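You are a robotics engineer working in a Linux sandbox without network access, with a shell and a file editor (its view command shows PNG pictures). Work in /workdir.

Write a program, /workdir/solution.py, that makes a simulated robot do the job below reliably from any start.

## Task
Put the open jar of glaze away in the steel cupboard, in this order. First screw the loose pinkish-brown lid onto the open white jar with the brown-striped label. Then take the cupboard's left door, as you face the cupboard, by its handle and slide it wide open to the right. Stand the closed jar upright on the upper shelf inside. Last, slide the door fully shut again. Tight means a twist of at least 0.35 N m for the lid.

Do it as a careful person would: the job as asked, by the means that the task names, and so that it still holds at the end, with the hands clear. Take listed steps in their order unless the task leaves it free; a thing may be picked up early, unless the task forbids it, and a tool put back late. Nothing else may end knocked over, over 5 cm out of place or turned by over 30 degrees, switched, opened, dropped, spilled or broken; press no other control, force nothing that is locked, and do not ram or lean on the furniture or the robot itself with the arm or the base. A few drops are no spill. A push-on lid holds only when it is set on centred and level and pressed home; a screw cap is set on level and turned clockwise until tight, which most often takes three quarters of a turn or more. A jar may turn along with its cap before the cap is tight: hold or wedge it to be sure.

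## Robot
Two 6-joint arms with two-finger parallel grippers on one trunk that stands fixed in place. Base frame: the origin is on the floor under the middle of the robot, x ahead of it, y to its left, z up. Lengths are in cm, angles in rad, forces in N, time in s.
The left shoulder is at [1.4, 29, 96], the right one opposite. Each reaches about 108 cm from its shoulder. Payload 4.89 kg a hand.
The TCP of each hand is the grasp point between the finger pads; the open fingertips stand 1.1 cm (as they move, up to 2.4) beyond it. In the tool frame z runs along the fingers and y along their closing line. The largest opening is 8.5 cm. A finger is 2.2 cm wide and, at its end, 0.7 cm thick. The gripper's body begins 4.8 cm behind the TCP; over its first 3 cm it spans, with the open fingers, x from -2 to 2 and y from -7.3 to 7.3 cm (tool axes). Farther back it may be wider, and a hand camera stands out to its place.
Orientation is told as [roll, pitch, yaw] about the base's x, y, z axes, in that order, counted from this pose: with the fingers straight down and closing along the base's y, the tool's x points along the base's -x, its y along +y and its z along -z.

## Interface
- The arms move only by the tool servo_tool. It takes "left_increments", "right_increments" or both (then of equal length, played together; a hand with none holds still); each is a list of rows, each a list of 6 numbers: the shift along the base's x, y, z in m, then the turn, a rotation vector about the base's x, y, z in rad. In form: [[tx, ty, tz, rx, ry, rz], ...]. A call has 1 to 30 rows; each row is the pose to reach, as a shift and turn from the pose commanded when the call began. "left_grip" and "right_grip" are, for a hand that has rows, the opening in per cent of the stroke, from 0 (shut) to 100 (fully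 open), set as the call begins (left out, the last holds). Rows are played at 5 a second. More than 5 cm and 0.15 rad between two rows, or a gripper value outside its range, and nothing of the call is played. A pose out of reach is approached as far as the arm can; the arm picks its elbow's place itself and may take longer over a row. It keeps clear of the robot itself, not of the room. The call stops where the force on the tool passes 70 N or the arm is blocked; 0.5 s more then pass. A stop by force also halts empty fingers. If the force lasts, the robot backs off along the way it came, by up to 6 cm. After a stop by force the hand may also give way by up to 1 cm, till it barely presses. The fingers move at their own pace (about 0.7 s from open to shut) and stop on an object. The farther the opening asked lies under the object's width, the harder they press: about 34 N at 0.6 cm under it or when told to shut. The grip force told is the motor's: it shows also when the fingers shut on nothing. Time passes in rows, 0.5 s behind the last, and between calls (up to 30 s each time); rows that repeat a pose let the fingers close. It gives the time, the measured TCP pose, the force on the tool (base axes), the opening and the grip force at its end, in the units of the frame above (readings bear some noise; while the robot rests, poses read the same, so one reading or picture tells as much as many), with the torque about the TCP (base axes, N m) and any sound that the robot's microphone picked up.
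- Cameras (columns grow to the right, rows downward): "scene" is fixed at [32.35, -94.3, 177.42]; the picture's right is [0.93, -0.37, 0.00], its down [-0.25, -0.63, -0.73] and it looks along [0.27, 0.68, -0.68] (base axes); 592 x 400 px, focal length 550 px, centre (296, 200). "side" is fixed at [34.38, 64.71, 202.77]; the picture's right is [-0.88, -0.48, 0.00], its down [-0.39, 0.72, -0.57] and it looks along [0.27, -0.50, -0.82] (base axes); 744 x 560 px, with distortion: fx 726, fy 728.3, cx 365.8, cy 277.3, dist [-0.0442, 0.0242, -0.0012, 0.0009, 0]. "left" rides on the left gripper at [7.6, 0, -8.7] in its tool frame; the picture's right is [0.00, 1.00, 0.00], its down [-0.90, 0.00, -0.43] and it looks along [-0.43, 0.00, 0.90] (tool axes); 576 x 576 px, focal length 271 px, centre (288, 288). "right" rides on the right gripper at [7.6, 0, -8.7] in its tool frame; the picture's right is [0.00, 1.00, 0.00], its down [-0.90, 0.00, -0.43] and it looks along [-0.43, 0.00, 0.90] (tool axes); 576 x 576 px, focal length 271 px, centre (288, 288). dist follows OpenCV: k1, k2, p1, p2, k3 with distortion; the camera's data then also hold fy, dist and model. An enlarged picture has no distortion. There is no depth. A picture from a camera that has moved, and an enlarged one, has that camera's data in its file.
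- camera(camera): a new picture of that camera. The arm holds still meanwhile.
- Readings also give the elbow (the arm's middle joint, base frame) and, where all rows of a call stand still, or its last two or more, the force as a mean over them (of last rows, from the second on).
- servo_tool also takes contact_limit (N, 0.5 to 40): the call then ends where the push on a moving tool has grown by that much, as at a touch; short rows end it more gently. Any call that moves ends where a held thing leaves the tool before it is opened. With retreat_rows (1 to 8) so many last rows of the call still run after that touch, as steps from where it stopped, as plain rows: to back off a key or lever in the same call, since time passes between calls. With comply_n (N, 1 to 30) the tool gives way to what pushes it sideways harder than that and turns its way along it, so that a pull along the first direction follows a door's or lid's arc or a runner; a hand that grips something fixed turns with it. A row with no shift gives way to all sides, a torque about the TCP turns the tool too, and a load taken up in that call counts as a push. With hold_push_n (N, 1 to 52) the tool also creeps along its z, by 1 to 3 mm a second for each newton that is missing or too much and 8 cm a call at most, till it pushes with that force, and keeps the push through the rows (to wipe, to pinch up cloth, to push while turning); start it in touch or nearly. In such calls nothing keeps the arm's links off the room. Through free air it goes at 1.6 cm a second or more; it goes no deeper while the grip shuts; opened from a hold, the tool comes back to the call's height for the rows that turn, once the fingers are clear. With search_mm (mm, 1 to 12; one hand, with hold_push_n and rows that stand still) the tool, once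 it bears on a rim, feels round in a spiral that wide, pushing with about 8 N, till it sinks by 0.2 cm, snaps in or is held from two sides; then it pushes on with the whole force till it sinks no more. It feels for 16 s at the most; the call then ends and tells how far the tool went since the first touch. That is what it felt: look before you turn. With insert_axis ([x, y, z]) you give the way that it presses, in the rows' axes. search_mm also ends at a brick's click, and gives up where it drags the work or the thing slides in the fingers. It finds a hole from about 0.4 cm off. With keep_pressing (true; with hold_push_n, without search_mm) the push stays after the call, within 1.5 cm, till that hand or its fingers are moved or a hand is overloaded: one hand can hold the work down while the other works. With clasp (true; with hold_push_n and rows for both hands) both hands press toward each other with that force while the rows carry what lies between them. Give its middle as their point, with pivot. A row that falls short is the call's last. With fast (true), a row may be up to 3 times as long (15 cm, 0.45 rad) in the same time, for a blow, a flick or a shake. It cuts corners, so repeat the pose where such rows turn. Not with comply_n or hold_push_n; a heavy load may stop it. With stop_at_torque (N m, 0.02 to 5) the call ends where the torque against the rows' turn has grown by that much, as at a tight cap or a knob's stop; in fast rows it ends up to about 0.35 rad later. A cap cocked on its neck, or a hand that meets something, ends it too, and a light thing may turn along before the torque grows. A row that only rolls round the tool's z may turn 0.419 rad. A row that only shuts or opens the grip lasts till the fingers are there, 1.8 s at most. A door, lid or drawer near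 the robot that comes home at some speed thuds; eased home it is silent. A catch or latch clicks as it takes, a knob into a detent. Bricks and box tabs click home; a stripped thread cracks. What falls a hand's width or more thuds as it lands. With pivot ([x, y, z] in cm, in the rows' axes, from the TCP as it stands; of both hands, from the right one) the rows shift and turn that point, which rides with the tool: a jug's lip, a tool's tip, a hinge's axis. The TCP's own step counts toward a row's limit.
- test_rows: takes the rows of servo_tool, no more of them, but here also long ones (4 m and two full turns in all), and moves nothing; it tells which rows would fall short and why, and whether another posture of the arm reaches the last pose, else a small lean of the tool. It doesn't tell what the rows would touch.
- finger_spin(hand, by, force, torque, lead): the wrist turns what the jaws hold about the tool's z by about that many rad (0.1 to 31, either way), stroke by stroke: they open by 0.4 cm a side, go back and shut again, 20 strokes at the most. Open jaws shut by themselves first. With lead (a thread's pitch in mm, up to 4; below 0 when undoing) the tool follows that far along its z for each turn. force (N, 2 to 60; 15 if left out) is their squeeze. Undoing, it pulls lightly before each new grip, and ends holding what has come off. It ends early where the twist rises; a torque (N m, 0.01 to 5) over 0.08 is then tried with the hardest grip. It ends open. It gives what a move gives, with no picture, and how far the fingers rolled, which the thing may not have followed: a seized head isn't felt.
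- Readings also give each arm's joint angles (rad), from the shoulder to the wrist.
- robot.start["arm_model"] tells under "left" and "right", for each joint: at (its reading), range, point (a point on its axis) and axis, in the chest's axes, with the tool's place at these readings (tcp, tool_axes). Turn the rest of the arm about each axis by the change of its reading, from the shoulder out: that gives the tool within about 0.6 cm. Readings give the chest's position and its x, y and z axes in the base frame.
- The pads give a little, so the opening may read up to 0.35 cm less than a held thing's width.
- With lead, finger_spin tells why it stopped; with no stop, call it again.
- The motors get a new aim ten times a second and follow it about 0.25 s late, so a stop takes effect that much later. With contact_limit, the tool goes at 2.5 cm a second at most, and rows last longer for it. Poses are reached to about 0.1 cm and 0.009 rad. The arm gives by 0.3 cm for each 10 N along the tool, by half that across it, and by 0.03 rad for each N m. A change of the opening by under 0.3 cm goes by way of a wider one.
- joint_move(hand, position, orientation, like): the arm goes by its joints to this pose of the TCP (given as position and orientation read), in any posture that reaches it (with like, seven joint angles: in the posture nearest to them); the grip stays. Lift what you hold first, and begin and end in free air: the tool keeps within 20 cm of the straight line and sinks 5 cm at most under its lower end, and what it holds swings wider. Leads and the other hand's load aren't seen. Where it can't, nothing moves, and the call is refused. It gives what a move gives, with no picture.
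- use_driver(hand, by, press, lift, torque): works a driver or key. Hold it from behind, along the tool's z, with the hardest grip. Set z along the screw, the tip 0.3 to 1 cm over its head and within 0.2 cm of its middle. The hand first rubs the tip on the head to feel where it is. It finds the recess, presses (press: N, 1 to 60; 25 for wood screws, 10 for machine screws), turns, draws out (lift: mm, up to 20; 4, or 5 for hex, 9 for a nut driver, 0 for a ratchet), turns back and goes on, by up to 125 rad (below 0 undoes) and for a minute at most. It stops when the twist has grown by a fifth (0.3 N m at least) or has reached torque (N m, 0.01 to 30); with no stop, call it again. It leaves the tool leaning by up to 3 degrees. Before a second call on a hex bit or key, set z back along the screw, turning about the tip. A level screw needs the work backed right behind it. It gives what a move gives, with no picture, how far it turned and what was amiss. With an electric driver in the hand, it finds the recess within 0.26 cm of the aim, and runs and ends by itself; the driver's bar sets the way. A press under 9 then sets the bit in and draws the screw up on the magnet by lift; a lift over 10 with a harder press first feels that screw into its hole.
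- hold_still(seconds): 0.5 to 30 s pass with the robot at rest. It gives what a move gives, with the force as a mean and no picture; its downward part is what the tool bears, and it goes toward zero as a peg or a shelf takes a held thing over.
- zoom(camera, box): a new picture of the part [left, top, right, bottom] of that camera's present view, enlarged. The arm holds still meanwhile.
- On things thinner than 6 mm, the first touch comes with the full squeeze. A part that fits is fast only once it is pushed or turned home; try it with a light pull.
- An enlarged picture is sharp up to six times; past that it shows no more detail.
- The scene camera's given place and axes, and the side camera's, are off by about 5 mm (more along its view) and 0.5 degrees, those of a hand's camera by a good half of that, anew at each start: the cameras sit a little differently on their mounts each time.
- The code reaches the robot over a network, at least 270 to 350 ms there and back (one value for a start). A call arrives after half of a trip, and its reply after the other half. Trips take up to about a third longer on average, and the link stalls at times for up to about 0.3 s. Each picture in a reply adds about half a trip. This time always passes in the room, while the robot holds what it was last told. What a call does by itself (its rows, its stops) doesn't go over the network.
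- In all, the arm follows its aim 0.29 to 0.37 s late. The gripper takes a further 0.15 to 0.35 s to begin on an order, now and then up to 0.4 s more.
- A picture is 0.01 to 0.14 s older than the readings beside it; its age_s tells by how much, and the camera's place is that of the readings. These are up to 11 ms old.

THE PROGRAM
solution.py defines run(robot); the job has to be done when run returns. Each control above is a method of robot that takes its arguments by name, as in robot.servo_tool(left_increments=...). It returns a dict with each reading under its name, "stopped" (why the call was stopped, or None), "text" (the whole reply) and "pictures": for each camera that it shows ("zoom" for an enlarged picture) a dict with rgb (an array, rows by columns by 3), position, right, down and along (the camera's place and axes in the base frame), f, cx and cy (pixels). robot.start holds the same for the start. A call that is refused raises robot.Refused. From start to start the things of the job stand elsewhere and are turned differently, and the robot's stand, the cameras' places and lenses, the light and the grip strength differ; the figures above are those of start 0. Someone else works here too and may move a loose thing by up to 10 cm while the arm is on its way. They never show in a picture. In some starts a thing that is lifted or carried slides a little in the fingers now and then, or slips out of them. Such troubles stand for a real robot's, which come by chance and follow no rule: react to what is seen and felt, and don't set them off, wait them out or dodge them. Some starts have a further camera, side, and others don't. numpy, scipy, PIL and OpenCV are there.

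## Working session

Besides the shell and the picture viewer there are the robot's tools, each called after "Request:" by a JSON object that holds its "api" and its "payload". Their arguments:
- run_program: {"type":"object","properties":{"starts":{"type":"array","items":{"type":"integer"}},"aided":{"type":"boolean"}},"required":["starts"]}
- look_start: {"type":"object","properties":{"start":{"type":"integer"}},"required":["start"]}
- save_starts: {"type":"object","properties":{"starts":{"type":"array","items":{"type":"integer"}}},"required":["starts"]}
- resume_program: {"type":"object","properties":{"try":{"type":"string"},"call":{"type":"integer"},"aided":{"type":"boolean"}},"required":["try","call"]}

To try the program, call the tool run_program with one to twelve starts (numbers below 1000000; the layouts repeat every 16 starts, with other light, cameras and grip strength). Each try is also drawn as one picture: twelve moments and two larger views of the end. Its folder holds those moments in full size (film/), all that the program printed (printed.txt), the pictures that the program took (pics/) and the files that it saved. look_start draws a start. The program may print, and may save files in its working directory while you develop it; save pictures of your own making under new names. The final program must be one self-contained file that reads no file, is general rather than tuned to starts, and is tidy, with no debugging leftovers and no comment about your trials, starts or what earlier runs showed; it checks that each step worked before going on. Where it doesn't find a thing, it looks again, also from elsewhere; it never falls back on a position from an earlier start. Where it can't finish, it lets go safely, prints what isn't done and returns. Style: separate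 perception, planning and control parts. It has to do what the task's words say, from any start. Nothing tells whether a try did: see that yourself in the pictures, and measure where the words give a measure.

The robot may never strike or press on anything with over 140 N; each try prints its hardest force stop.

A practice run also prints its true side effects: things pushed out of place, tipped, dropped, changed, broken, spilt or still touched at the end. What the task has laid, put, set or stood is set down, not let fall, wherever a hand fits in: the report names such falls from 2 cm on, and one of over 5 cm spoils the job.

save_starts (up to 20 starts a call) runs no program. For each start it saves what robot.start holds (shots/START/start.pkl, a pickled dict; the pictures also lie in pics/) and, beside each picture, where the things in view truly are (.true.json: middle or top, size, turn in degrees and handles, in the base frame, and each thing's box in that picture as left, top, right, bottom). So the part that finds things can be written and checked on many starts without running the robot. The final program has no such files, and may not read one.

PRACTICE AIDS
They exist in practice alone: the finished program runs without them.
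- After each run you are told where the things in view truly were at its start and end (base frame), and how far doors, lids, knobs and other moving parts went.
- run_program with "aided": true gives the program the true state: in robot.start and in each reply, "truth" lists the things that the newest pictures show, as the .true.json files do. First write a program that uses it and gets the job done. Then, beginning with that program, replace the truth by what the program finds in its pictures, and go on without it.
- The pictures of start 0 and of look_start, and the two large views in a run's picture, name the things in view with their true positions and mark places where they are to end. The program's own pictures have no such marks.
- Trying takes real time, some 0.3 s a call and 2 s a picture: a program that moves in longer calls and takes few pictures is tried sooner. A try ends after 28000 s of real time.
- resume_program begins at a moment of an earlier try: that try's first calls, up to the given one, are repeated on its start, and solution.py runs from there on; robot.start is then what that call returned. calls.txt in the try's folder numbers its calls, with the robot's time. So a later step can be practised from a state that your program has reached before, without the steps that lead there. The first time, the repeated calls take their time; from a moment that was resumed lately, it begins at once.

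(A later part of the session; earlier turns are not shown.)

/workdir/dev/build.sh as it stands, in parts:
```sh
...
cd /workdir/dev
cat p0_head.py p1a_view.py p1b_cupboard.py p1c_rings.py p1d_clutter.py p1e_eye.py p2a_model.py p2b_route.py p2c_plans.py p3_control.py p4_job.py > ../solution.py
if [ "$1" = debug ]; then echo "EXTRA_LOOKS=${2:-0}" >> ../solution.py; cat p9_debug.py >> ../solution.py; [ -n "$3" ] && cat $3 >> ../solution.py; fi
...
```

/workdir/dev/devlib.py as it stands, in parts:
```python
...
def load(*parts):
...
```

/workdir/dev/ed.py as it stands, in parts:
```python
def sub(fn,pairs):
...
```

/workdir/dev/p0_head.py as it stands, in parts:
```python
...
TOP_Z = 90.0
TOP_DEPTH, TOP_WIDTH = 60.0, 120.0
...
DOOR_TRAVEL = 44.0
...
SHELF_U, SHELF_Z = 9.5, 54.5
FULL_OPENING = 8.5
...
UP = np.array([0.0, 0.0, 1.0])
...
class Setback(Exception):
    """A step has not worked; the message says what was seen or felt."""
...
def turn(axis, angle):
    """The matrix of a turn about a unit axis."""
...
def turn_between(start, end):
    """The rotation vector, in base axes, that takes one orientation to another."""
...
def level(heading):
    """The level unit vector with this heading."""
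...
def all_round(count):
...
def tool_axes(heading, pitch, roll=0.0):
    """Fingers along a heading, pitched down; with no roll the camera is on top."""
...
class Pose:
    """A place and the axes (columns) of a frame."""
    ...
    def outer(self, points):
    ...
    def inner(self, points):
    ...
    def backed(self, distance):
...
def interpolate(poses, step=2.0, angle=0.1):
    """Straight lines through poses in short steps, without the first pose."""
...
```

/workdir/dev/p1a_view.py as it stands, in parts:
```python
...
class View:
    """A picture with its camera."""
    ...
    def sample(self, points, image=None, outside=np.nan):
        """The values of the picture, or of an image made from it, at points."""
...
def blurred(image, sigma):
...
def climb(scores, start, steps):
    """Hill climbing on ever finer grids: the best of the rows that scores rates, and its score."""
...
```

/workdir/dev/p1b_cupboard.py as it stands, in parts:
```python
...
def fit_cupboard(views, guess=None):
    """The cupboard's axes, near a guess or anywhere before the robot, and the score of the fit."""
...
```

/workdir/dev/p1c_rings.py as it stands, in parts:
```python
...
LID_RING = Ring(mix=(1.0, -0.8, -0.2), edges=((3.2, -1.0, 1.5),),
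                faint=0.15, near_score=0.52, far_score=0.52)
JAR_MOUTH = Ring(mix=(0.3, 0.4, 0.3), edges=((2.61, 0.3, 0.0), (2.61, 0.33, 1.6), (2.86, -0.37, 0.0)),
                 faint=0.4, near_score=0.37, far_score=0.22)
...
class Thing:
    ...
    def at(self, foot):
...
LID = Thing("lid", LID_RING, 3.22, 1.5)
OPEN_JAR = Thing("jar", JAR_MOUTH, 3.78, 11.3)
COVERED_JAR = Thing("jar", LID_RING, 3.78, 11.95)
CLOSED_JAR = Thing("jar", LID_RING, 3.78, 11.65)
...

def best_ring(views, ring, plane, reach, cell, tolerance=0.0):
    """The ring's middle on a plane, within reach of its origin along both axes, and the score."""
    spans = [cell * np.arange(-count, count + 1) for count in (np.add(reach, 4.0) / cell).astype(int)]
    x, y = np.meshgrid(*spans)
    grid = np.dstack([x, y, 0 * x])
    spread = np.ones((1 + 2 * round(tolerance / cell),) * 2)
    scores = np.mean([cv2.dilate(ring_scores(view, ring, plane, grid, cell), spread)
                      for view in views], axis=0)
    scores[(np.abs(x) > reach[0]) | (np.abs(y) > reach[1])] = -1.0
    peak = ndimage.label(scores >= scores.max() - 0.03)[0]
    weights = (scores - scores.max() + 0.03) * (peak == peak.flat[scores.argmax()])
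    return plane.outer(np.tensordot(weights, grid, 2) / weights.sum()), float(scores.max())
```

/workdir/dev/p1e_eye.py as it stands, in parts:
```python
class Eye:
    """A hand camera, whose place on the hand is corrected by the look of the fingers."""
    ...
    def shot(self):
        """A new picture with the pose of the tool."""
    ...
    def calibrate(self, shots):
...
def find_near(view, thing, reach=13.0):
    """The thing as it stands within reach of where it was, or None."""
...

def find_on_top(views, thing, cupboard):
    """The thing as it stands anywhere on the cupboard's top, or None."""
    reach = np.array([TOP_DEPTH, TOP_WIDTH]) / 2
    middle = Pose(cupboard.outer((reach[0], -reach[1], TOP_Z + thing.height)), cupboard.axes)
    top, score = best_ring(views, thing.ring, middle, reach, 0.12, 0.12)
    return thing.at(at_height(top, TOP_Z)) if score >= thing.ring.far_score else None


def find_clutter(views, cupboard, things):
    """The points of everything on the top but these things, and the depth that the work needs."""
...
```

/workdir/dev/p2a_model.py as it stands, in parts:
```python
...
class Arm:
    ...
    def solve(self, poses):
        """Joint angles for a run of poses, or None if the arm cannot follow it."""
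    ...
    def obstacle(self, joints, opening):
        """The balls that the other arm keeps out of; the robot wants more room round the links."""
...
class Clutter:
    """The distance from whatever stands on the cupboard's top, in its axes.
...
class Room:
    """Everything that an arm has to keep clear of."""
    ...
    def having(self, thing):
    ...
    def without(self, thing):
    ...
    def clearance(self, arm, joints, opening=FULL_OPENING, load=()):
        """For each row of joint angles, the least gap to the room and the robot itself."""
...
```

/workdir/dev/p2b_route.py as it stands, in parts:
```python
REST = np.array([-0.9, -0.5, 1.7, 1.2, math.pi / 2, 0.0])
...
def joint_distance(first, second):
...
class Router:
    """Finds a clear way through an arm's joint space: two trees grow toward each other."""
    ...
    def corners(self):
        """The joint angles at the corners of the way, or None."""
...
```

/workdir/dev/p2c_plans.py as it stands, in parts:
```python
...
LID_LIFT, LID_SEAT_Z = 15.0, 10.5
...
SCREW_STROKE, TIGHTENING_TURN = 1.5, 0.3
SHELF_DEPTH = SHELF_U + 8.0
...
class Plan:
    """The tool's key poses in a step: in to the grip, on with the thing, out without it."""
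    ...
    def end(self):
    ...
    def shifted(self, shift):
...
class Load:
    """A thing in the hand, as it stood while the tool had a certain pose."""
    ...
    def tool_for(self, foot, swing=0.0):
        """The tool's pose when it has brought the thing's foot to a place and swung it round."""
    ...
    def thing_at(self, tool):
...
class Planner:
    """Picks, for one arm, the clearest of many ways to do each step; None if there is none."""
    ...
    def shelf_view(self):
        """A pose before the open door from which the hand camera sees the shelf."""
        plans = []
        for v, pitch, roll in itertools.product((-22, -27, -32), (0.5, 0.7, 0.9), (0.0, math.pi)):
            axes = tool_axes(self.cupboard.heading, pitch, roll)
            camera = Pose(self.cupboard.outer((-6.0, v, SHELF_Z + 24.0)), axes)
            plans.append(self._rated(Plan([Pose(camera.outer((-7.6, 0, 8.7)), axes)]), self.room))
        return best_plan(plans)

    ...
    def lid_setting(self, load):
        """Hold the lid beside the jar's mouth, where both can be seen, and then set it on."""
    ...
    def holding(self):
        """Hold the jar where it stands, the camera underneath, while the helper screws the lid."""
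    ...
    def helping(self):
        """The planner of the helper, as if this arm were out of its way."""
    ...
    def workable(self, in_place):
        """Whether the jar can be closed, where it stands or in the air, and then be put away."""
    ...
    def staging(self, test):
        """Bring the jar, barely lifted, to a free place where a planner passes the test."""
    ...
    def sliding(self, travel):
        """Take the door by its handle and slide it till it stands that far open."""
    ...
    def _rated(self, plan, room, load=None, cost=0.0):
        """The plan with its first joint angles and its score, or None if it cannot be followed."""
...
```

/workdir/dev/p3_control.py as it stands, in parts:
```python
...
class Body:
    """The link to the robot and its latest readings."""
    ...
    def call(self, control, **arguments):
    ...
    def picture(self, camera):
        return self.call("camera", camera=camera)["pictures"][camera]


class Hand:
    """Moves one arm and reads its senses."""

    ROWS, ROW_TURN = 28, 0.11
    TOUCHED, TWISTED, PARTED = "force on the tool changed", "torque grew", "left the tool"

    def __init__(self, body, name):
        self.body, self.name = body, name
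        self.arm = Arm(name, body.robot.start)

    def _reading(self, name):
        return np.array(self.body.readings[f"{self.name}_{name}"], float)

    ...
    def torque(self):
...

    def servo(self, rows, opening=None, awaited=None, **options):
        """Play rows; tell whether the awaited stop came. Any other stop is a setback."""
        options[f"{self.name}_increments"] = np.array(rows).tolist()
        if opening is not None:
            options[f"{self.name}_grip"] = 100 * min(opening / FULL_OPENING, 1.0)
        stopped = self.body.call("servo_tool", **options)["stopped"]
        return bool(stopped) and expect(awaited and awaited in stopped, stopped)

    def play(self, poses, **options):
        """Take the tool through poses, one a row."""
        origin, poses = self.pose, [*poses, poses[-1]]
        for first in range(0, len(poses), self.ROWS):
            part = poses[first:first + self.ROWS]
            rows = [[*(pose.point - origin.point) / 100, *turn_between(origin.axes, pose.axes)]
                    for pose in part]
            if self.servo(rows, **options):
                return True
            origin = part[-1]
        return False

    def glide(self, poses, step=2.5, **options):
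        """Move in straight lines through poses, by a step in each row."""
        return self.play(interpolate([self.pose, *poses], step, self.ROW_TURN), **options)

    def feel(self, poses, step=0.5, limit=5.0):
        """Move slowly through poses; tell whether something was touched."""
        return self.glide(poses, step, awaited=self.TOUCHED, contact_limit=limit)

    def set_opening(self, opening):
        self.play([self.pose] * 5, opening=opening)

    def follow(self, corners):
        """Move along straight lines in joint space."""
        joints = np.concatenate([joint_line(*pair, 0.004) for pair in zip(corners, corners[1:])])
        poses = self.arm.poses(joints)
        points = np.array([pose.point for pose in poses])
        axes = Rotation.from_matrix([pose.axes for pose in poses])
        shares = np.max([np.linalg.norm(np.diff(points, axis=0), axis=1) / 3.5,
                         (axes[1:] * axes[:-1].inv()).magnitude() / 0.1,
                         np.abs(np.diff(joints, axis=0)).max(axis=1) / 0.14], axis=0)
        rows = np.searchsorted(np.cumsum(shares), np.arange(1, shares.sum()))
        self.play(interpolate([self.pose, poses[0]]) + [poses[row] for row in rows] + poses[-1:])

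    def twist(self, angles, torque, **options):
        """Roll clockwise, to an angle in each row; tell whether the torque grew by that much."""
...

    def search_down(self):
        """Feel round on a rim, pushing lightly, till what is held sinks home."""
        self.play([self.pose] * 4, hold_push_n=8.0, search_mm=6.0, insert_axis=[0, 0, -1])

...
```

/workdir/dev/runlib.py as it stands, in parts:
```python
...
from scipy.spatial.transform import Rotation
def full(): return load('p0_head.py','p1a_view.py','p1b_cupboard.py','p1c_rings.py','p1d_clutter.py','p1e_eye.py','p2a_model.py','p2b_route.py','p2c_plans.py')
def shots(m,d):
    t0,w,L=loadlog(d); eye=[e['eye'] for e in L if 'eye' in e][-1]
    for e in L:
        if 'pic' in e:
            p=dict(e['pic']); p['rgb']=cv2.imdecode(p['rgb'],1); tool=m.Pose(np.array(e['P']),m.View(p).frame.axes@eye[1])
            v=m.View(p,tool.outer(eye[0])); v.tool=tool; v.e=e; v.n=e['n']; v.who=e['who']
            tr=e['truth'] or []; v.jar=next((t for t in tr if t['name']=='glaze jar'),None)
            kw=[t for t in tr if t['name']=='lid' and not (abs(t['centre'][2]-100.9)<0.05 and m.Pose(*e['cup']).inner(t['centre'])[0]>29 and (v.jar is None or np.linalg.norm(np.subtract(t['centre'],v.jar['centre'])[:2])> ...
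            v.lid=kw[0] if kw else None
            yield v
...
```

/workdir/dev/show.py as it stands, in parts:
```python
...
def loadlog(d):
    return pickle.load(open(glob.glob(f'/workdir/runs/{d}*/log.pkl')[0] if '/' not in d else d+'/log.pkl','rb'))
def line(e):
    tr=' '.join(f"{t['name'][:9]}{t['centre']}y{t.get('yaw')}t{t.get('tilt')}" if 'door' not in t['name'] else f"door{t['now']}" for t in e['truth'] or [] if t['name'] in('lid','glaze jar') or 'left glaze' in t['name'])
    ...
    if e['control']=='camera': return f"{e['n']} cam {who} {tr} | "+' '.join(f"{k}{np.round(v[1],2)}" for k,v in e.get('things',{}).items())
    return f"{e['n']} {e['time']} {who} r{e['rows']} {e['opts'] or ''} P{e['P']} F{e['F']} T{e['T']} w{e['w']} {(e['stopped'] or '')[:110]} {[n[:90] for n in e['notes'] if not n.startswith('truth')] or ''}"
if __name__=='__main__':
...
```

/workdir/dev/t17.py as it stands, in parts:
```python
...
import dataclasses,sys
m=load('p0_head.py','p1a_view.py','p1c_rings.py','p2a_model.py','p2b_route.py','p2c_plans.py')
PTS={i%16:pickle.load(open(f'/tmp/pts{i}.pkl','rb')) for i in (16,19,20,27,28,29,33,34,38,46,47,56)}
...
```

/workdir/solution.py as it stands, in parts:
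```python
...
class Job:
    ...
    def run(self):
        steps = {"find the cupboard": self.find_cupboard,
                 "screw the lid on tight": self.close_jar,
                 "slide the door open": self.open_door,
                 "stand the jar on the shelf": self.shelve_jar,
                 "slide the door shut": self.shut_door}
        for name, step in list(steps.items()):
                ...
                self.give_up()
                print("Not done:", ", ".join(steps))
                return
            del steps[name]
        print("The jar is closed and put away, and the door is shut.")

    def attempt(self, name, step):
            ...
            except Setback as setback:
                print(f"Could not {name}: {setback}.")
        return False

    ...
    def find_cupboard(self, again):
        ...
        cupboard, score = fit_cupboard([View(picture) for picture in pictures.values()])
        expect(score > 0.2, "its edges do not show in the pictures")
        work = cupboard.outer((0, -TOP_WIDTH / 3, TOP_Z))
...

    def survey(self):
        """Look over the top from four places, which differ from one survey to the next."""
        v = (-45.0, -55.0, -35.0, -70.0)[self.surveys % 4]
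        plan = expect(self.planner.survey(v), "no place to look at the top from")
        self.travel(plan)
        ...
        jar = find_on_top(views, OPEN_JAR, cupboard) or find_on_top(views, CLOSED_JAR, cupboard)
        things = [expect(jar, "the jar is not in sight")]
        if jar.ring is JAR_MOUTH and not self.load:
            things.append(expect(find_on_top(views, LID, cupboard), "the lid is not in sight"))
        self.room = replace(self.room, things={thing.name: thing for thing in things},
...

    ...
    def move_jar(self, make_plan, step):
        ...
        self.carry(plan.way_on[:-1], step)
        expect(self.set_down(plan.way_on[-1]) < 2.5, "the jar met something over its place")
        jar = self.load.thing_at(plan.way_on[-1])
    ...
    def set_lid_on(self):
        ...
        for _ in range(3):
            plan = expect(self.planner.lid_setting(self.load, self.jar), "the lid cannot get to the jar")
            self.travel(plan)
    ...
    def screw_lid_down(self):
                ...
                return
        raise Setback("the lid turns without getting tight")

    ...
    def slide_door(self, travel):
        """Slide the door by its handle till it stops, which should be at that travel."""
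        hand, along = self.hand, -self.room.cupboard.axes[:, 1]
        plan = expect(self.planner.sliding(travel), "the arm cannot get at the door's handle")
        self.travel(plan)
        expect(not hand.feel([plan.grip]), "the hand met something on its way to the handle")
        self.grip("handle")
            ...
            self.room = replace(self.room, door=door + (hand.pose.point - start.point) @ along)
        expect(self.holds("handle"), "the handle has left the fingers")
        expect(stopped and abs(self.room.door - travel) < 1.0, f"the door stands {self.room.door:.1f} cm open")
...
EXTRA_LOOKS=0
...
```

```bash
cd /workdir/dev && python3 - <<'E'
from ed import sub
sub('p2c_plans.py',[("""        for v, pitch, roll in itertools.product((-22, -27, -32), (0.5, 0.7, 0.9), (0.0, math.pi)):
            axes = tool_axes(self.cupboard.heading, pitch, roll)
            camera = Pose(self.cupboard.outer((-6.0, v, SHELF_Z + 24.0)), axes)
            plans.append(self._rated(Plan([Pose(camera.outer((-7.6, 0, 8.7)), axes)]), self.room))
""","""        for slant, pitch in itertools.product(np.linspace(-0.75, 0.75, 11), (0.35, 0.5, 0.65)):
            point = self.cupboard.outer((-1.0, -27.0 - 8.0 * slant, SHELF_Z + 13.0))
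            plan = Plan([Pose(point, tool_axes(self.cupboard.heading + slant, pitch))])
            plans.append(self._rated(plan, self.room, cost=abs(slant) + pitch))
""")])
sub('p1c_rings.py',[("def best_ring(","def best_ring(")])
sub('p1e_eye.py',[("def find_on_top(",'''def find_held_lid(view, lid):
    """The lid as it hangs level in the fingers, told by its outline, or None."""
    outward = np.array([level(angle) for angle in all_round(72)])
    facing = (outward * (view.frame.point - lid.foot - lid.radius * outward)).sum(axis=1) > 0
    outline = np.where(facing[:, None], 3.2 * outward, 3.08 * outward + lid.height * UP)
    image = np.dstack([LID_RING.image(view), np.log(view.rgb + 20.0).mean(axis=-1)])
    foot = lid.foot
    for sigma, brightness, steps in ((3.0, 0.0, (0.3, 0.2, 0.1)), (0.8, 2.0, (0.05, 0.03, 0.015))):
        def contrast(feet, image=blurred(image, sigma), step=0.04 * max(sigma, 1.0) * outward):
            inside, outside = (view.sample(feet[:, None] + outline + side * step, image, 0.0)
                               for side in (-1, 1))
            colour, light = np.moveaxis(inside - outside, -1, 0)
            return (np.tanh(colour / 0.1) + brightness * np.tanh(np.abs(light) / 0.5)).mean(axis=1)

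        foot, score = climb(contrast, foot, steps)
    return lid.at(foot) if score > 0.6 else None


def find_on_top(''')])
s=open('p3_control.py').read()
a=s.index('    def servo(self'); b=s.index('    def follow(self')
s=s[:a]+'''    def servo(self, rows, opening=None, awaited=None, **options):
        """Play rows; tell whether the awaited stop came. Any other stop is a setback."""
        options[f"{self.name}_increments"] = np.array(rows).tolist()
        if opening is not None:
            options[f"{self.name}_grip"] = 100 * min(opening / FULL_OPENING, 1.0)
        elif awaited is None:
            verdict = self.body.call("test_rows", **options)["text"]
            expect("would meet" not in verdict, verdict)
        stopped = self.body.call("servo_tool", **options)["stopped"]
        return bool(stopped) and expect(awaited and awaited in stopped, stopped)

    def play(self, poses, **options):
        """Take the tool through poses, one a row, and see that it gets there."""
        origin, poses = self.pose, [*poses, poses[-1]]
        for first in range(0, len(poses), self.ROWS):
            part = poses[first:first + self.ROWS]
            rows = [[*(pose.point - origin.point) / 100, *turn_between(origin.axes, pose.axes)]
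                    for pose in part]
            if self.servo(rows, **options):
                return True
            origin = part[-1]
            expect(np.linalg.norm(self.pose.point - origin.point) < 1.5
                   and np.linalg.norm(turn_between(self.pose.axes, origin.axes)) < 0.1,
                   f"the {self.name} arm fell short of its aim")
        return False

    def glide(self, poses, step=2.5, **options):
        """Move in straight lines through poses, by a step in each row."""
        return self.play(interpolate([self.pose, *poses], step, self.ROW_TURN), **options)

    def feel(self, poses, step=0.5, limit=5.0):
        """Move slowly through poses; tell whether something was touched."""
        return self.glide(poses, step, awaited=self.TOUCHED, contact_limit=limit)

    def set_opening(self, opening):
        self.play([self.pose] * 5, opening=opening)

'''+s[b:s.index('    def search_down')].rstrip()+'\n'
s=s.replace('''"""Move along straight lines in joint space."""''','''"""Move along straight lines in joint space; give the poses that were passed."""''')
s=s.replace('''        self.play(interpolate([self.pose, poses[0]]) + [poses[row] for row in rows] + poses[-1:])
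''','''        passed = interpolate([self.pose, poses[0]]) + [poses[row] for row in rows] + poses[-1:]
        self.play(passed)
        return passed
''').replace('''    TOUCHED, TWISTED, PARTED = "force on the tool changed", "torque grew", "left the tool"''','''    TOUCHED, TWISTED = "force on the tool changed", "torque grew"''')
s+='''

class Scene:
    """What is known of the room, shared by the two arms."""

    def __init__(self):
        self.room = None

    def change(self, **changes):
        self.room = replace(self.room, **changes)

    def place(self, thing):
        self.room = self.room.having(thing)

    def remove(self, thing):
        self.room = self.room.without(thing)

    def locate(self, name, view):
        """Find a thing again in a close view and give its shift since it was last seen."""
        known = self.room.things[name]
        self.place(expect(find_near(view, known), f"the {name} is not where it was"))
        return self.room.things[name].foot - known.foot


class Worker:
    """One arm with its camera: it goes to things, takes them and leaves them."""

    WIDTHS = {"lid": 6.44, "jar": 7.52, "handle": 1.12}

    def __init__(self, body, name, scene):
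        self.hand, self.scene = Hand(body, name), scene
        self.arm, self.eye = self.hand.arm, Eye(self.hand)
        self.helper = self.load = None
        self.opening, self.way_back = FULL_OPENING, []

    @property
    def room(self):
        other = self.helper.hand
        return replace(self.scene.room, parked=other.arm.obstacle(other.joints, other.opening))

    @property
    def planner(self):
        return Planner(self.arm, self.room, self.helper.arm)

    def go(self, joints):
        """Go through free air to these joint angles."""
        hand, balls = self.hand, self.load.balls if self.load else ()
        way = Router(self.room, self.arm, hand.joints, joints, hand.opening, balls).corners()
        self.way_back += hand.follow(expect(way, f"the {hand.name} arm has no clear way"))

    def rest(self):
        if joint_distance(self.hand.joints, REST) > 0.1:
            self.go(REST)

    def travel(self, plan):
        """Go to where a plan begins, with the opening that it needs."""
        self.go(plan.joints)
        if not self.load and abs(self.hand.opening - plan.opening) > 0.3:
            self.hand.set_opening(plan.opening)
        self.opening = plan.opening

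    def approach(self, name, choose, eye=None):
        """Go in to the grip of a thing, looking at it on the way; plan anew if it has moved."""
        for _ in range(3):
            plan = expect(choose(self.planner), f"the arm cannot get at the {name}")
            self.travel(plan)
            for number in range(len(plan.way_in) - 1):
                if number:
                    self.hand.glide([plan.way_in[number]], 2.0)
                shift = self.scene.locate(name, (eye or self.eye).view())
                if np.linalg.norm(shift) > 0.9:
                    self.hand.glide(plan.way_in[number::-1], 2.0)
                    break
                plan = plan.shifted(shift)
            else:
                touched = self.hand.feel(plan.way_in[-2:])
                expect(not touched, f"the hand met something on its way to the {name}")
                return plan
        raise Setback(f"the {name} keeps moving")

    def holds(self, name):
        return abs(self.hand.opening - self.WIDTHS[name]) < 0.4

    def grip(self, name):
        self.hand.set_opening(0.0)
        expect(self.holds(name), f"the fingers shut to {self.hand.opening} cm, not on the {name}")

    def take(self, name, choose, eye=None):
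        plan = self.approach(name, choose, eye)
        self.grip(name)
        self.load, self.way_back = Load(self.scene.room.things[name], plan.grip), [plan.grip]
        self.scene.remove(self.load.thing)
        return plan

    def carry(self, poses, step):
        name = self.load.thing.name
        for pose in poses:
            self.hand.glide([pose], step)
            self.way_back.append(pose)
            expect(self.holds(name), f"the {name} has left the fingers")

    def set_down(self, pose):
        """Lower the load till it is borne; tell how far over the planned pose that is."""
        touched = self.hand.feel([pose.shifted(1.3 * UP)], limit=3.0)
        touched = touched or self.hand.feel([pose.shifted(-2.0 * UP)], 0.15, 3.0)
        expect(touched, f"nothing bears the {self.load.thing.name}")
        return self.hand.pose.point[2] - pose.point[2]

    def release(self):
        self.hand.set_opening(self.opening)
        if self.load:
            self.scene.place(self.load.thing_at(self.hand.pose))
        self.load = None

    def let_go(self):
        """Put back what was carried off, open the fingers and draw the hand into the clear."""
        if self.load and not self.holds(self.load.thing.name):
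            self.load = None
        if self.load and len(self.way_back) > 1:
            first, *later = self.way_back
            self.hand.glide([*later[::-1], first.shifted(1.3 * UP)], 2.0)
            self.way_back = [first]
            self.set_down(first)
        if self.hand.opening < self.opening - 0.3:
            self.release()
        self._back_off()

    def _back_off(self):
        hand = self.hand
        poses = [hand.pose.backed(distance) for distance in (0.0, 2.5, 4.5, 8.0)]
        solved = [self.arm.solve([pose]) for pose in poses]
        gaps = [-math.inf if joints is None else self.room.clearance(self.arm, joints, hand.opening)[0]
                for joints in solved]
        best = np.argmax(np.minimum(gaps, Router.MARGIN))
        if best:
            hand.glide([poses[best]], 1.5)
'''
open('p3_control.py','w').write(s)
E
cat > p4_job.py <<'E'


# ----------------------------------------------------------------------------
# The job: the steps, their checks and the way back from a setback
# ----------------------------------------------------------------------------

SCREWING_PUSH, SEATING_TORQUE, TIGHT_TORQUE = 5.0, 0.2, 0.52
LEAST_SCREWING = 2.5


class Job:
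    """Does the steps in their order; the arm that is farther from the work only helps to screw."""

    TRIES = 6

    def __init__(self, robot):
        self.body, self.scene = Body(robot), Scene()
        self.near, self.far = (Worker(self.body, name, self.scene) for name in ("right", "left"))
        self.near.helper, self.far.helper = self.far, self.near
        self.surveys, self.screwed, self.at_shelf = 0, 0.0, False

    @property
    def jar(self):
        return self.scene.room.things["jar"]

    def run(self):
        steps = {"find the cupboard": self.find_cupboard,
                 "screw the lid on tight": self.close_jar,
                 "slide the door open": lambda again: self.slide_door(DOOR_TRAVEL),
                 "stand the jar on the shelf": self.shelve_jar,
                 "slide the door shut": lambda again: self.slide_door(0.0),
                 "draw the arm back": lambda again: self.near.rest()}
        for name, step in list(steps.items()):
            if not self.attempt(name, step):
                self.attempt("let go", lambda again: self.let_go())
                print("Not done:", ", ".join(steps))
                return
            del steps[name]
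        print("The jar is closed and put away, and the door is shut.")

    def attempt(self, name, step):
        for tries in range(self.TRIES):
            try:
                if tries:
                    self.let_go()
                step(again=tries > 0)
                return True
            except Setback as setback:
                print(f"Could not {name}: {setback}.")
        return False

    def let_go(self):
        """Free both hands, the one with a load last, and send the far arm to its rest."""
        if self.scene.room:
            for worker in sorted((self.near, self.far), key=lambda worker: bool(worker.load)):
                worker.let_go()
                if worker is self.far:
                    worker.rest()

    # Looking

    def find_cupboard(self, again):
        pictures = dict(self.body.robot.start["pictures"])
        if again:
            for hand in (self.near.hand, self.far.hand):
                hand.glide([Pose(hand.pose.point, turn((0, 1, 0), -0.2) @ hand.pose.axes)])
            pictures = {camera: self.body.picture(camera) for camera in pictures}
        cupboard, score = fit_cupboard([View(picture) for picture in pictures.values()])
        expect(score > 0.2, "its edges do not show in the pictures")
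        self.scene.room = Room(cupboard, Clutter())
        work = cupboard.outer((0, -TOP_WIDTH / 3, TOP_Z))
        self.near, self.far = sorted((self.near, self.far),
                                     key=lambda worker: np.linalg.norm(worker.arm.base - work))
        self.far.rest()

    def survey(self):
        """Look over the top from four places, which differ from one survey to the next."""
        near, first = self.near, not self.surveys
        v = (-45.0, -55.0, -35.0, -70.0)[self.surveys % 4]
        plan = expect(near.planner.survey(v), "no place to look at the top from")
        near.travel(plan)
        shots = [near.eye.shot()]
        for pose in plan.way_in[1:]:
            near.hand.glide([pose], 3.5)
            shots.append(near.eye.shot())
        if first:
            near.eye.calibrate(shots)
        views = [near.eye.view(shots[index]) for index in (1, 0, 2, 3)]
        if first:
            self.scene.change(cupboard=fit_cupboard(views, self.scene.room.cupboard)[0])
        self.surveys += 1
        cupboard = self.scene.room.cupboard
        jar = find_on_top(views, OPEN_JAR, cupboard) or find_on_top(views, CLOSED_JAR, cupboard)
        things = [expect(jar, "the jar is not in sight")]
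        if jar.ring is JAR_MOUTH:
            things.append(expect(find_on_top(views, LID, cupboard), "the lid is not in sight"))
        self.scene.change(things={thing.name: thing for thing in things},
                          clutter=Clutter(*find_clutter(views, cupboard, things)))

    # Moving the jar

    def move_jar(self, plan, step):
        """Stand the jar that is held at the end of the plan's way and see that it stands there."""
        near = self.near
        near.carry(plan.way_on[:-1], step)
        expect(near.set_down(plan.end) < 2.5, "the jar met something over its place")
        jar = near.load.thing_at(plan.end)
        near.release()
        self.scene.place(jar)
        near.hand.glide(plan.way_out[:1], 1.5)
        self.scene.locate("jar", near.eye.view())
        near.hand.glide(plan.way_out)

    def make_jar_handy(self, *tests):
        """Move the jar on the top, if need be, so that the first test that can be passed is."""
        for test in tests:
            if test(self.near.planner):
                return
            if self.near.planner.staging(test):
                self.move_jar(self.near.take("jar", lambda planner: planner.staging(test)), 1.2)
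                return
        raise Setback("the arms cannot work with the jar anywhere on the top")

    # The lid

    def close_jar(self, again):
        tests = (lambda planner: planner.workable(in_place=True),
                 lambda planner: planner.workable(in_place=False))
        self.survey()
        self.make_jar_handy(*tests)
        if self.jar.ring is JAR_MOUTH:
            self.set_lid_on()
            self.make_jar_handy(*tests)
        self.screw_lid(self.hold_jar())
        self.let_go()
        self.scene.place(CLOSED_JAR.at(self.jar.foot))

    def set_lid_on(self):
        near = self.near
        near.carry(near.take("lid", Planner.lid_pick).way_on, 2.0)
        for _ in range(3):
            near.travel(expect(near.planner.lid_setting(near.load), "the lid cannot get to the jar"))
            view = near.eye.view()
            if np.linalg.norm(self.scene.locate("jar", view)) < 0.9:
                break
        lid = find_held_lid(view, near.load.thing_at(near.hand.pose))
        near.load = Load(expect(lid, "the lid does not sit well in the fingers"), near.hand.pose)
        self.seat_lid(near.load.tool_for(self.jar.foot + LID_SEAT_Z * UP))
        near.release()
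        self.scene.remove(LID)
        self.scene.place(COVERED_JAR.at(self.jar.foot))
        self.screwed = 0.0
        near.hand.glide([near.hand.pose.backed(5.0)])

    def seat_lid(self, seat):
        """Lower the lid over the neck; if it lands on the rim, try again nearer to the touch."""
        hand = self.near.hand
        hand.glide([seat.shifted(2.5 * UP)], 1.5)
        try:
            for _ in range(8):
                hanging = hand.torque
                if self.near.set_down(seat) < 0.4:
                    return
                hand.glide([hand.pose.shifted(-0.17 * UP)])
                toward = np.cross(UP, hand.torque - hanging)
                seat = seat.shifted(0.1 * toward / (np.linalg.norm(toward) + 1e-3))
                hand.glide([hand.pose.shifted(0.6 * UP)])
            raise Setback("the lid keeps landing on the rim")
        except Setback:
            hand.glide([seat.shifted(4.0 * UP)], 1.0)
            raise

    def hold_jar(self):
        """Hold the jar with one arm, on the top if the far one reaches it; give the other arm."""
        hold = self.near.planner.helping().holding()
        if hold:
            holder = self.far
            self.near.travel(hold.partner)
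            holder.take("jar", Planner.holding, self.near.eye)
        else:
            holder = self.near
            holder.carry(holder.take("jar", Planner.meeting).way_on, 2.0)
        self.scene.place(holder.load.thing_at(holder.way_back[-1]))
        return holder.helper

    def screw_lid(self, turner):
        """Turn the lid, stroke by stroke, till it is tight."""
        hand, grip = turner.hand, turner.approach("jar", Planner.screwing).grip
        for _ in range(6):
            turner.grip("lid")
            wound = hand.joints[-1]
            tight = self.screw_stroke(hand)
            turned = abs(hand.joints[-1] - wound)
            if tight and self.screwed + turned < LEAST_SCREWING:
                hand.glide([grip])
                raise Setback("the lid sticks too early on its thread")
            self.screwed += turned
            expect(turner.helper.holds("jar"), "the jar has left the fingers")
            turner.release()
            if tight:
                return
            hand.glide([grip])
        raise Setback("the lid turns without getting tight")

    @staticmethod
    def screw_stroke(hand):
        """One stroke, which ends in small steps once the lid resists; tell whether it is tight."""
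        if hand.twist(np.linspace(0, SCREW_STROKE, 16), SEATING_TORQUE, hold_push_n=SCREWING_PUSH):
            for _ in range(10):
                hand.twist([TIGHTENING_TURN / 10] * 2, 2 * TIGHT_TORQUE)
                if hand.torque[2] >= TIGHT_TORQUE:
                    return True
        return False

    # The cupboard

    def slide_door(self, travel):
        """Slide the door by its handle till it stops, which should be at that travel."""
        near, hand, room = self.near, self.near.hand, self.scene.room
        plan = expect(near.planner.sliding(travel), "the arm cannot get at the door's handle")
        near.travel(plan)
        expect(not hand.feel([plan.grip]), "the hand met something on its way to the handle")
        near.grip("handle")
        start, along = hand.pose.point, -room.cupboard.axes[:, 1]
        onward = along * (1 if travel else -1)
        try:
            hand.glide([plan.end.shifted(-1.5 * onward)], 2.0)
            stopped = hand.feel([plan.end.shifted(2.0 * onward)], 0.1, 8.0)
        finally:
            door = room.door + (hand.pose.point - start) @ along
            self.scene.change(door=door)
        expect(near.holds("handle"), "the handle has left the fingers")
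        expect(stopped and abs(door - travel) < 1.0, f"the door stands {door:.1f} cm open")
        near.release()
        hand.glide([hand.pose.shifted(plan.way_out[0].point - plan.end.point)])

    def shelve_jar(self, again):
        if again:
            if self.at_shelf and self.jar_on_shelf():
                return
            self.survey()
        self.make_jar_handy(Planner.shelving)
        plan = self.near.take("jar", Planner.shelving)
        self.at_shelf = True
        self.move_jar(plan, 2.0)

    def jar_on_shelf(self):
        """Whether the jar is seen to stand on the shelf, well behind its edge."""
        cupboard = self.scene.room.cupboard
        self.near.travel(expect(self.near.planner.shelf_view(), "no place to look at the shelf from"))
        middle = CLOSED_JAR.at(cupboard.outer((SHELF_DEPTH, -27.0, SHELF_Z)))
        jar = find_near(self.near.eye.view(), middle)
        return bool(jar) and cupboard.inner(jar.foot)[0] > SHELF_U + jar.radius


def run(robot):
    Job(robot).run()
E
cat > p9_debug.py <<'E'

# ---- development logging
import pickle, traceback, time as _time
LOG=[]
_call=Body.call
def _logged(self,control,**a):
    who='/'.join(f.name for f in traceback.extract_stack()[:-1] if f.name not in ('run','attempt','<module>','_logged','call','play','glide','picture','shot','view','_run','main','_run_code','_run_module_as_main','<lambda>'))
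    t=_time.time(); r=_call(self,control,**a); R=self.readings
    if control=='test_rows':
        if 'every' not in r['text']: print('test_rows',len(LOG),who,r['text'][:200])
        _logged.n+=1; return r
    n=a.get('camera') or ('left' if 'left_increments' in a else 'right'); n=n if n in('left','right') else 'right'; o='left' if n=='right' else 'right'
    W=JOB.near if JOB.near.hand.name==n else JOB.far; _logged.n+=1
    e=dict(n=len(LOG)+1,call=_logged.n,hand=n,control=control,who=who,time=R['time'],opts={k:v for k,v in a.items() if 'incre' not in k},rows=len(a.get(n+'_increments',())),stopped=r.get('stopped'),
           P=R[n+'_position'],O=R[n+'_orientation'],F=R[n+'_wrist_force'],T=R[n+'_wrist_torque'],w=R[n+'_width'],g=R[n+'_gripper_force'],q=R[n+'_joint angles'],truth=r.get('truth'),
           other={k:R[o+'_'+k] for k in ('position','orientation','wrist_force','wrist_torque','width','joint angles')},
           notes=[l for l in r.get('text','').split('\n') if l and not l.startswith(('left','right','chest','time','stopped'))],pics=list(r.get('pictures',{})),real=_time.time()-t)
    room=JOB.scene.room
    if room:
        e['things']={k:(v.height,v.foot) for k,v in room.things.items()}; e['cup']=(room.cupboard.point,room.cupboard.axes); e['door']=room.door
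        e['load']=W.load and (W.load.thing.name,W.load.thing.height,W.load.thing.foot,W.load.grip.point,W.load.grip.axes)
    if control=='camera' and a['camera']==n:
        p=dict(r['pictures'][n]); p['rgb']=cv2.imencode('.png',np.asarray(p['rgb']))[1]; e['pic']=p; e['eye']=(W.eye.mount,W.eye.tool_axes)
    LOG.append(e); return r
_logged.n=0
Body.call=_logged
_expect=expect
def expect(c,msg):
    if not c: print('  [setback after entry',len(LOG),']')
    return _expect(c,msg)
if EXTRA_LOOKS:
    _carry=Worker.carry
    def _c(self,poses,step):
        for p in poses:
            _carry(self,[p],step); self.eye.shot()
    Worker.carry=_c
    _lg=Job.let_go
    def _l(self):
        _lg(self); self.near.eye.shot()
    Job.let_go=_l
def run(robot):
    global JOB
    JOB=Job(robot)
    try: JOB.run()
    finally: pickle.dump((robot.start.get('truth'),JOB.near.hand.name,LOG),open('log.pkl','wb'))
E
python3 - <<'E'
from ed import sub
sub('show.py',[("""    return f"{e['n']} {e['time']} {who} r""","""    return f"{e['n']}{e.get('hand','r')[0]} {e['time']} {who} r""")])
sub('runlib.py',[("t0,w,L=loadlog(d); eye=[e['eye'] for e in L if 'eye' in e][-1]\n    for e in L:\n        if 'pic' in e:\n","t0,w,L=loadlog(d); eyes={e.get('hand'):e['eye'] for e in L if 'eye' in e}\n    for e in L:\n        if 'pic' in e:\n            eye=eyes[e.get('hand')]\n")])
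E
python3 t17.py 2 12 | cut -c 150-; ./build.sh debug 1; python3 - <<'E'
src=open('t36.py').read().split('def fit')[0]
exec(src)
import re
code=open('p1e_eye.py').read(); code=code[code.index('def find_held_lid'):code.index('def find_on_top')].replace('return lid.at(foot) if score > 0.6 else None','return foot,score'); exec(code,m.__dict__)
E=[]
for name,n,pic,place,P,A,ld,lid,jar in S:
    v=m.View(pic,place); T=m.Pose(P,A); L=m.Load(m.LID.at(ld[2]),m.Pose(ld[3],ld[4])).thing_at(T)
    h=m.level(T.heading); B=np.array([h,np.cross(UP,h),UP])
    f,s=m.find_held_lid(v,L); f2,s2=m.find_held_lid(v,L.at(L.foot-0.9*UP+0.3*h)); E.append([*(B@(f+.75*UP-lid['centre'])),s,np.linalg.norm(f-f2)])
print(np.mean(E,0).round(2),np.std(E,0).round(2),np.min(E,0).round(2),np.max(E,0).round(2))
E
```

```text
 p1.57) door 1.1(h0.0 p0.95) shelf 2.3(h0.3 p0.45) h0.60 v-30 dip0.45 view 2.1(h0.6 p0.35) 11.5s
0.95) shelf 0.8(h0.0 p0.45) h0.00 v-25 dip0.95 view 2.6(h0.0 p0.35) 5.0s
1591 ../solution.py
[-0.01  0.01 -0.    1.26  0.02] [0.04 0.03 0.1  0.22 0.03] [-0.12 -0.07 -0.32  0.74  0.  ] [0.07 0.07 0.17 1.85 0.18]
```

Request:
{"api": "run_program", "payload": {"starts": [10,2,12], "aided": true}}

```text
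start 10: the program ran to its end; ended at 323 s after 160 calls; force stops 0; side effects: none; picture: runs/022_start10/film.png
truly, at the start (base frame, cm): glaze jar middle [78.0, -14.6, 95.6], turned 21.0 degrees; left glaze cupboard sliding door middle [74.2, -8.4, 52.8], slid to 0.0 (shut 0.0, open 44.0)
truly, at the end (base frame, cm): glaze jar middle [87.6, 0.2, 60.1], turned 28.0 degrees; left glaze cupboard sliding door middle [74.2, -8.4, 52.8], slid to 0.0 (shut 0.0, open 44.0)
truly, parts that move: left glaze cupboard sliding door slides from 0 (shut) to 440 (open) mm: 0 at the start, 0 to 440 on the way, 0 at the end; right glaze cupboard sliding door slides from 0 (shut) to 440 (open) mm: 0 at the start, 0 to 0 on the way, 0 at the end
The jar is closed and put away, and the door is shut.

start 2: the program ran to its end; ended at 446 s after 232 calls; force stops 0; side effects: none; picture: runs/022_start2/film.png
truly, at the start (base frame, cm): glaze jar middle [63.7, 88.6, 95.6], turned 62.0 degrees; left glaze cupboard sliding door middle [47.8, 78.3, 52.8], slid to 0.0 (shut 0.0, open 44.0); rinsing bowl middle [45.2, 97.6, 93.6], turned -135.0 degrees
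truly, at the end (base frame, cm): glaze jar middle [54.7, 90.3, 60.1], turned 77.0 degrees; left glaze cupboard sliding door middle [47.8, 78.3, 52.8], slid to -0.0 (shut 0.0, open 44.0)
truly, parts that move: left glaze cupboard sliding door slides from 0 (shut) to 440 (open) mm: 0 at the start, 0 to 440 on the way, -0 at the end; right glaze cupboard sliding door slides from 0 (shut) to 440 (open) mm: 0 at the start, 0 to 0 on the way, 0 at the end
  [setback after entry 116 ]
Could not stand the jar on the shelf: the jar is not where it was.
The jar is closed and put away, and the door is shut.

start 12: the program ran to its end; ended at 382 s after 182 calls; force stops 0; side effects: none; picture: runs/022_start12/film.png
truly, at the start (base frame, cm): glaze jar middle [89.1, -5.1, 95.6], turned 88.0 degrees; left glaze cupboard sliding door middle [59.2, -8.4, 52.8], slid to 0.0 (shut 0.0, open 44.0); rinsing bowl middle [71.0, 7.0, 93.6], turned -180.0 degrees; lid middle [72.0, -32.0, 90.7], turned -180.0 degrees
truly, at the end (base frame, cm): glaze jar middle [73.0, -0.1, 60.1], turned 78.0 degrees; left glaze cupboard sliding door middle [59.2, -8.4, 52.8], slid to -0.0 (shut 0.0, open 44.0)
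truly, parts that move: left glaze cupboard sliding door slides from 0 (shut) to 440 (open) mm: 0 at the start, 0 to 440 on the way, -0 at the end; right glaze cupboard sliding door slides from 0 (shut) to 440 (open) mm: 0 at the start, 0 to 0 on the way, 0 at the end
The jar is closed and put away, and the door is shut.
```

```bash
cd /workdir/dev && cat > twists.py <<'E'
from show import *
import os
for d in sorted(sum([glob.glob(f'/workdir/runs/{p}*') for p in sys.argv[1:]],[])):
    if not os.path.exists(d+'/log.pkl'): continue
    t0,w,L=loadlog(d); o=[d.split('/')[-1],'grip',max(e['g'] for e in L),'| taps']
    for i,e in enumerate(L):
        who=e['who']
        if 'seat_lid/set_down' in who and e['stopped']: o.append(f"{e['P'][2]}")
        if who.endswith('seat_lid/servo') and e['F'][2]>2.5: o.append(f"(F{e['F'][2]} T{e['T'][:2]})")
        if 'screw_lid/grip' in who: q=e['q'][-1]; z=e['P'][2]; o.append(f"\n    w{e['w']} F{np.linalg.norm(e['F'][:2]):.0f}")
        if 'screw_stroke' in who:
            o.append(f"{abs(e['q'][-1]-q):.2f}:T{e['T'][2]}"+(f"/dz{e['P'][2]-z:.2f}/F{np.linalg.norm(e['F'][:2]):.0f},{e['F'][2]:.0f}" if e['rows']>5 else '')+('!' if e['stopped'] else ''))
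        if e['control']=='camera' and e['truth']:
            j=[t for t in e['truth'] if t['name']=='glaze jar']; l=[t for t in e['truth'] if t['name']=='lid' and j and np.linalg.norm(np.subtract(t['centre'],j[0]['centre'])[:2])<1]
            if l and ('screw_lid/approach' in who or who.endswith('close_jar/_l/shot') or 'shelve_jar/move_jar' in who and '_c' not in who): o.append(f"[rel {(l[0]['yaw']-j[0]['yaw'])%360:.0f} dz {l[0]['centre'][2]-j[0]['centre'][2]:.1f} t{l[0]['tilt']}]")
    print(*o)
E
python3 twists.py 022_; python3 show.py 022_start2 108 124 | cut -c1-260
```

```text
022_start10 grip 22.4 | taps 102.67 [rel 141 dz 5.6 t0] 
    w6.5 F2 1.50:T0.08/dz-0.09/F4,6 
    w6.43 F2 1.50:T0.08/dz-0.05/F8,4 
    w6.42 F5 1.37:T-0.21/dz-0.05/F1,0! 1.37:T0.09 1.40:T0.28 1.43:T0.21 1.46:T0.28 1.49:T0.39 1.52:T0.45 1.54:T0.45 1.57:T0.48 1.60:T0.55 [rel 242 dz 5.3 t0]
022_start12 grip 29.6 | taps 103.39 (F3.9 T[0.06, 0.09]) 102.59 [rel 74 dz 5.6 t0] 
    w6.49 F1 1.50:T0.07/dz-0.08/F6,6 
    w6.39 F1 1.50:T0.09/dz-0.07/F7,3 
    w6.42 F3 1.37:T-0.28/dz-0.03/F2,1! 1.37:T0.12 1.39:T0.29 1.43:T0.38 1.45:T0.32 1.48:T0.43 1.51:T0.47 1.54:T0.54 [rel 175 dz 5.3 t0]
022_start2 grip 28.6 | taps 103.38 (F3.2 T[0.09, -0.05]) 102.54 [rel 166 dz 5.6 t1] 
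    w6.48 F4 1.49:T0.11/dz-0.24/F13,3 
    w6.37 F4 1.50:T0.09/dz-0.27/F10,4 
    w6.33 F2 1.26:T-0.3/dz-0.10/F0,1! 1.28:T0.12 1.30:T0.35 1.33:T0.4 1.36:T0.33 1.39:T0.48 1.42:T0.49 1.45:T0.51 1.48:T0.52 [rel 265 dz 5.3 t0]
108l 309.6 travel/go/follow/servo r28  P[55.48, 55.7, 100.64] F[-0.3, -0.2, 0.1] T[-0.01, 0.02, 0.0] w4.03  
109l 311.8 travel/go/follow/servo r5  P[54.47, 58.5, 109.01] F[-0.2, -0.2, 0.0] T[0.0, 0.01, 0.02] w4.03  
110l 314.7 approach/travel/set_opening/servo r6 {'left_grip': 100.0} P[54.43, 58.52, 108.96] F[0.3, -0.3, 0.3] T[0.0, 0.0, -0.01] w8.54  
111 cam shelve_jar/take/approach glaze jar[61.0, 70.8, 95.6]y60.0t0 door44.0 lid[61.0, 70.8, 100.9]y-35.0t0 lid[79.2, 93.4, 100.9]y-45.0t0 | jar[60.93 70.79 90.86]
112l 316.8 shelve_jar/take/approach/servo r2  P[54.44, 58.51, 108.96] F[0.7, 0.2, 1.0] T[0.0, -0.04, 0.02] w8.54  
113l 319.4 travel/go/follow/servo r3  P[54.09, 57.47, 109.03] F[0.2, 0.1, -0.5] T[0.0, 0.0, -0.03] w8.54  
114 cam shelve_jar/take/approach glaze jar[61.0, 70.8, 95.6]y60.0t0 door44.0 lid[61.0, 70.8, 100.9]y-35.0t0 lid[79.2, 93.4, 100.9]y-45.0t0 | jar[60.51 69.81 90.86]
115l 322.5 shelve_jar/take/approach/servo r7  P[57.24, 63.44, 101.15] F[-0.4, 0.6, 0.5] T[0.02, 0.01, 0.01] w8.54  
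116 cam shelve_jar/take/approach glaze jar[61.0, 70.8, 95.6]y60.0t0 door44.0 lid[61.0, 70.8, 100.9]y-35.0t0 lid[79.2, 93.4, 100.9]y-45.0t0 | jar[60.54 69.71 90.86]
117l 324.9 let_go/let_go/_back_off/servo r3  P[56.17, 61.43, 102.29] F[-0.2, -0.7, 0.1] T[-0.03, 0.03, -0.01] w8.54  
118 cam _l glaze jar[61.0, 70.8, 95.6]y60.0t0 door44.0 lid[61.0, 70.8, 100.9]y-35.0t0 lid[79.2, 93.4, 100.9]y-45.0t0 | jar[60.54 69.71 90.86]
119l 332.3 travel/go/follow/servo r28  P[69.34, 50.56, 124.52] F[-0.5, 0.0, 0.2] T[-0.01, 0.03, -0.02] w8.54  
120l 334.5 travel/go/follow/servo r5  P[67.81, 48.45, 127.93] F[-0.3, -0.5, -0.7] T[0.0, 0.01, 0.0] w8.54  
121 cam shelve_jar/survey glaze jar[61.0, 70.8, 95.6]y60.0t0 door44.0 lid[61.0, 70.8, 100.9]y-35.0t0 | jar[60.54 69.71 90.86]
122l 337.3 shelve_jar/survey/servo r6  P[58.06, 58.46, 128.95] F[0.4, 0.8, 0.5] T[0.0, -0.02, 0.01] w8.54  
123 cam shelve_jar/survey glaze jar[61.0, 70.8, 95.6]y60.0t0 door44.0 lid[61.0, 70.8, 100.9]y-35.0t0 | jar[60.54 69.71 90.86]
124l 340.2 shelve_jar/survey/servo r6  P[47.29, 67.44, 127.06] F[-0.7, 0.6, 0.6] T[-0.04, 0.0, 0.02] w8.54  
```

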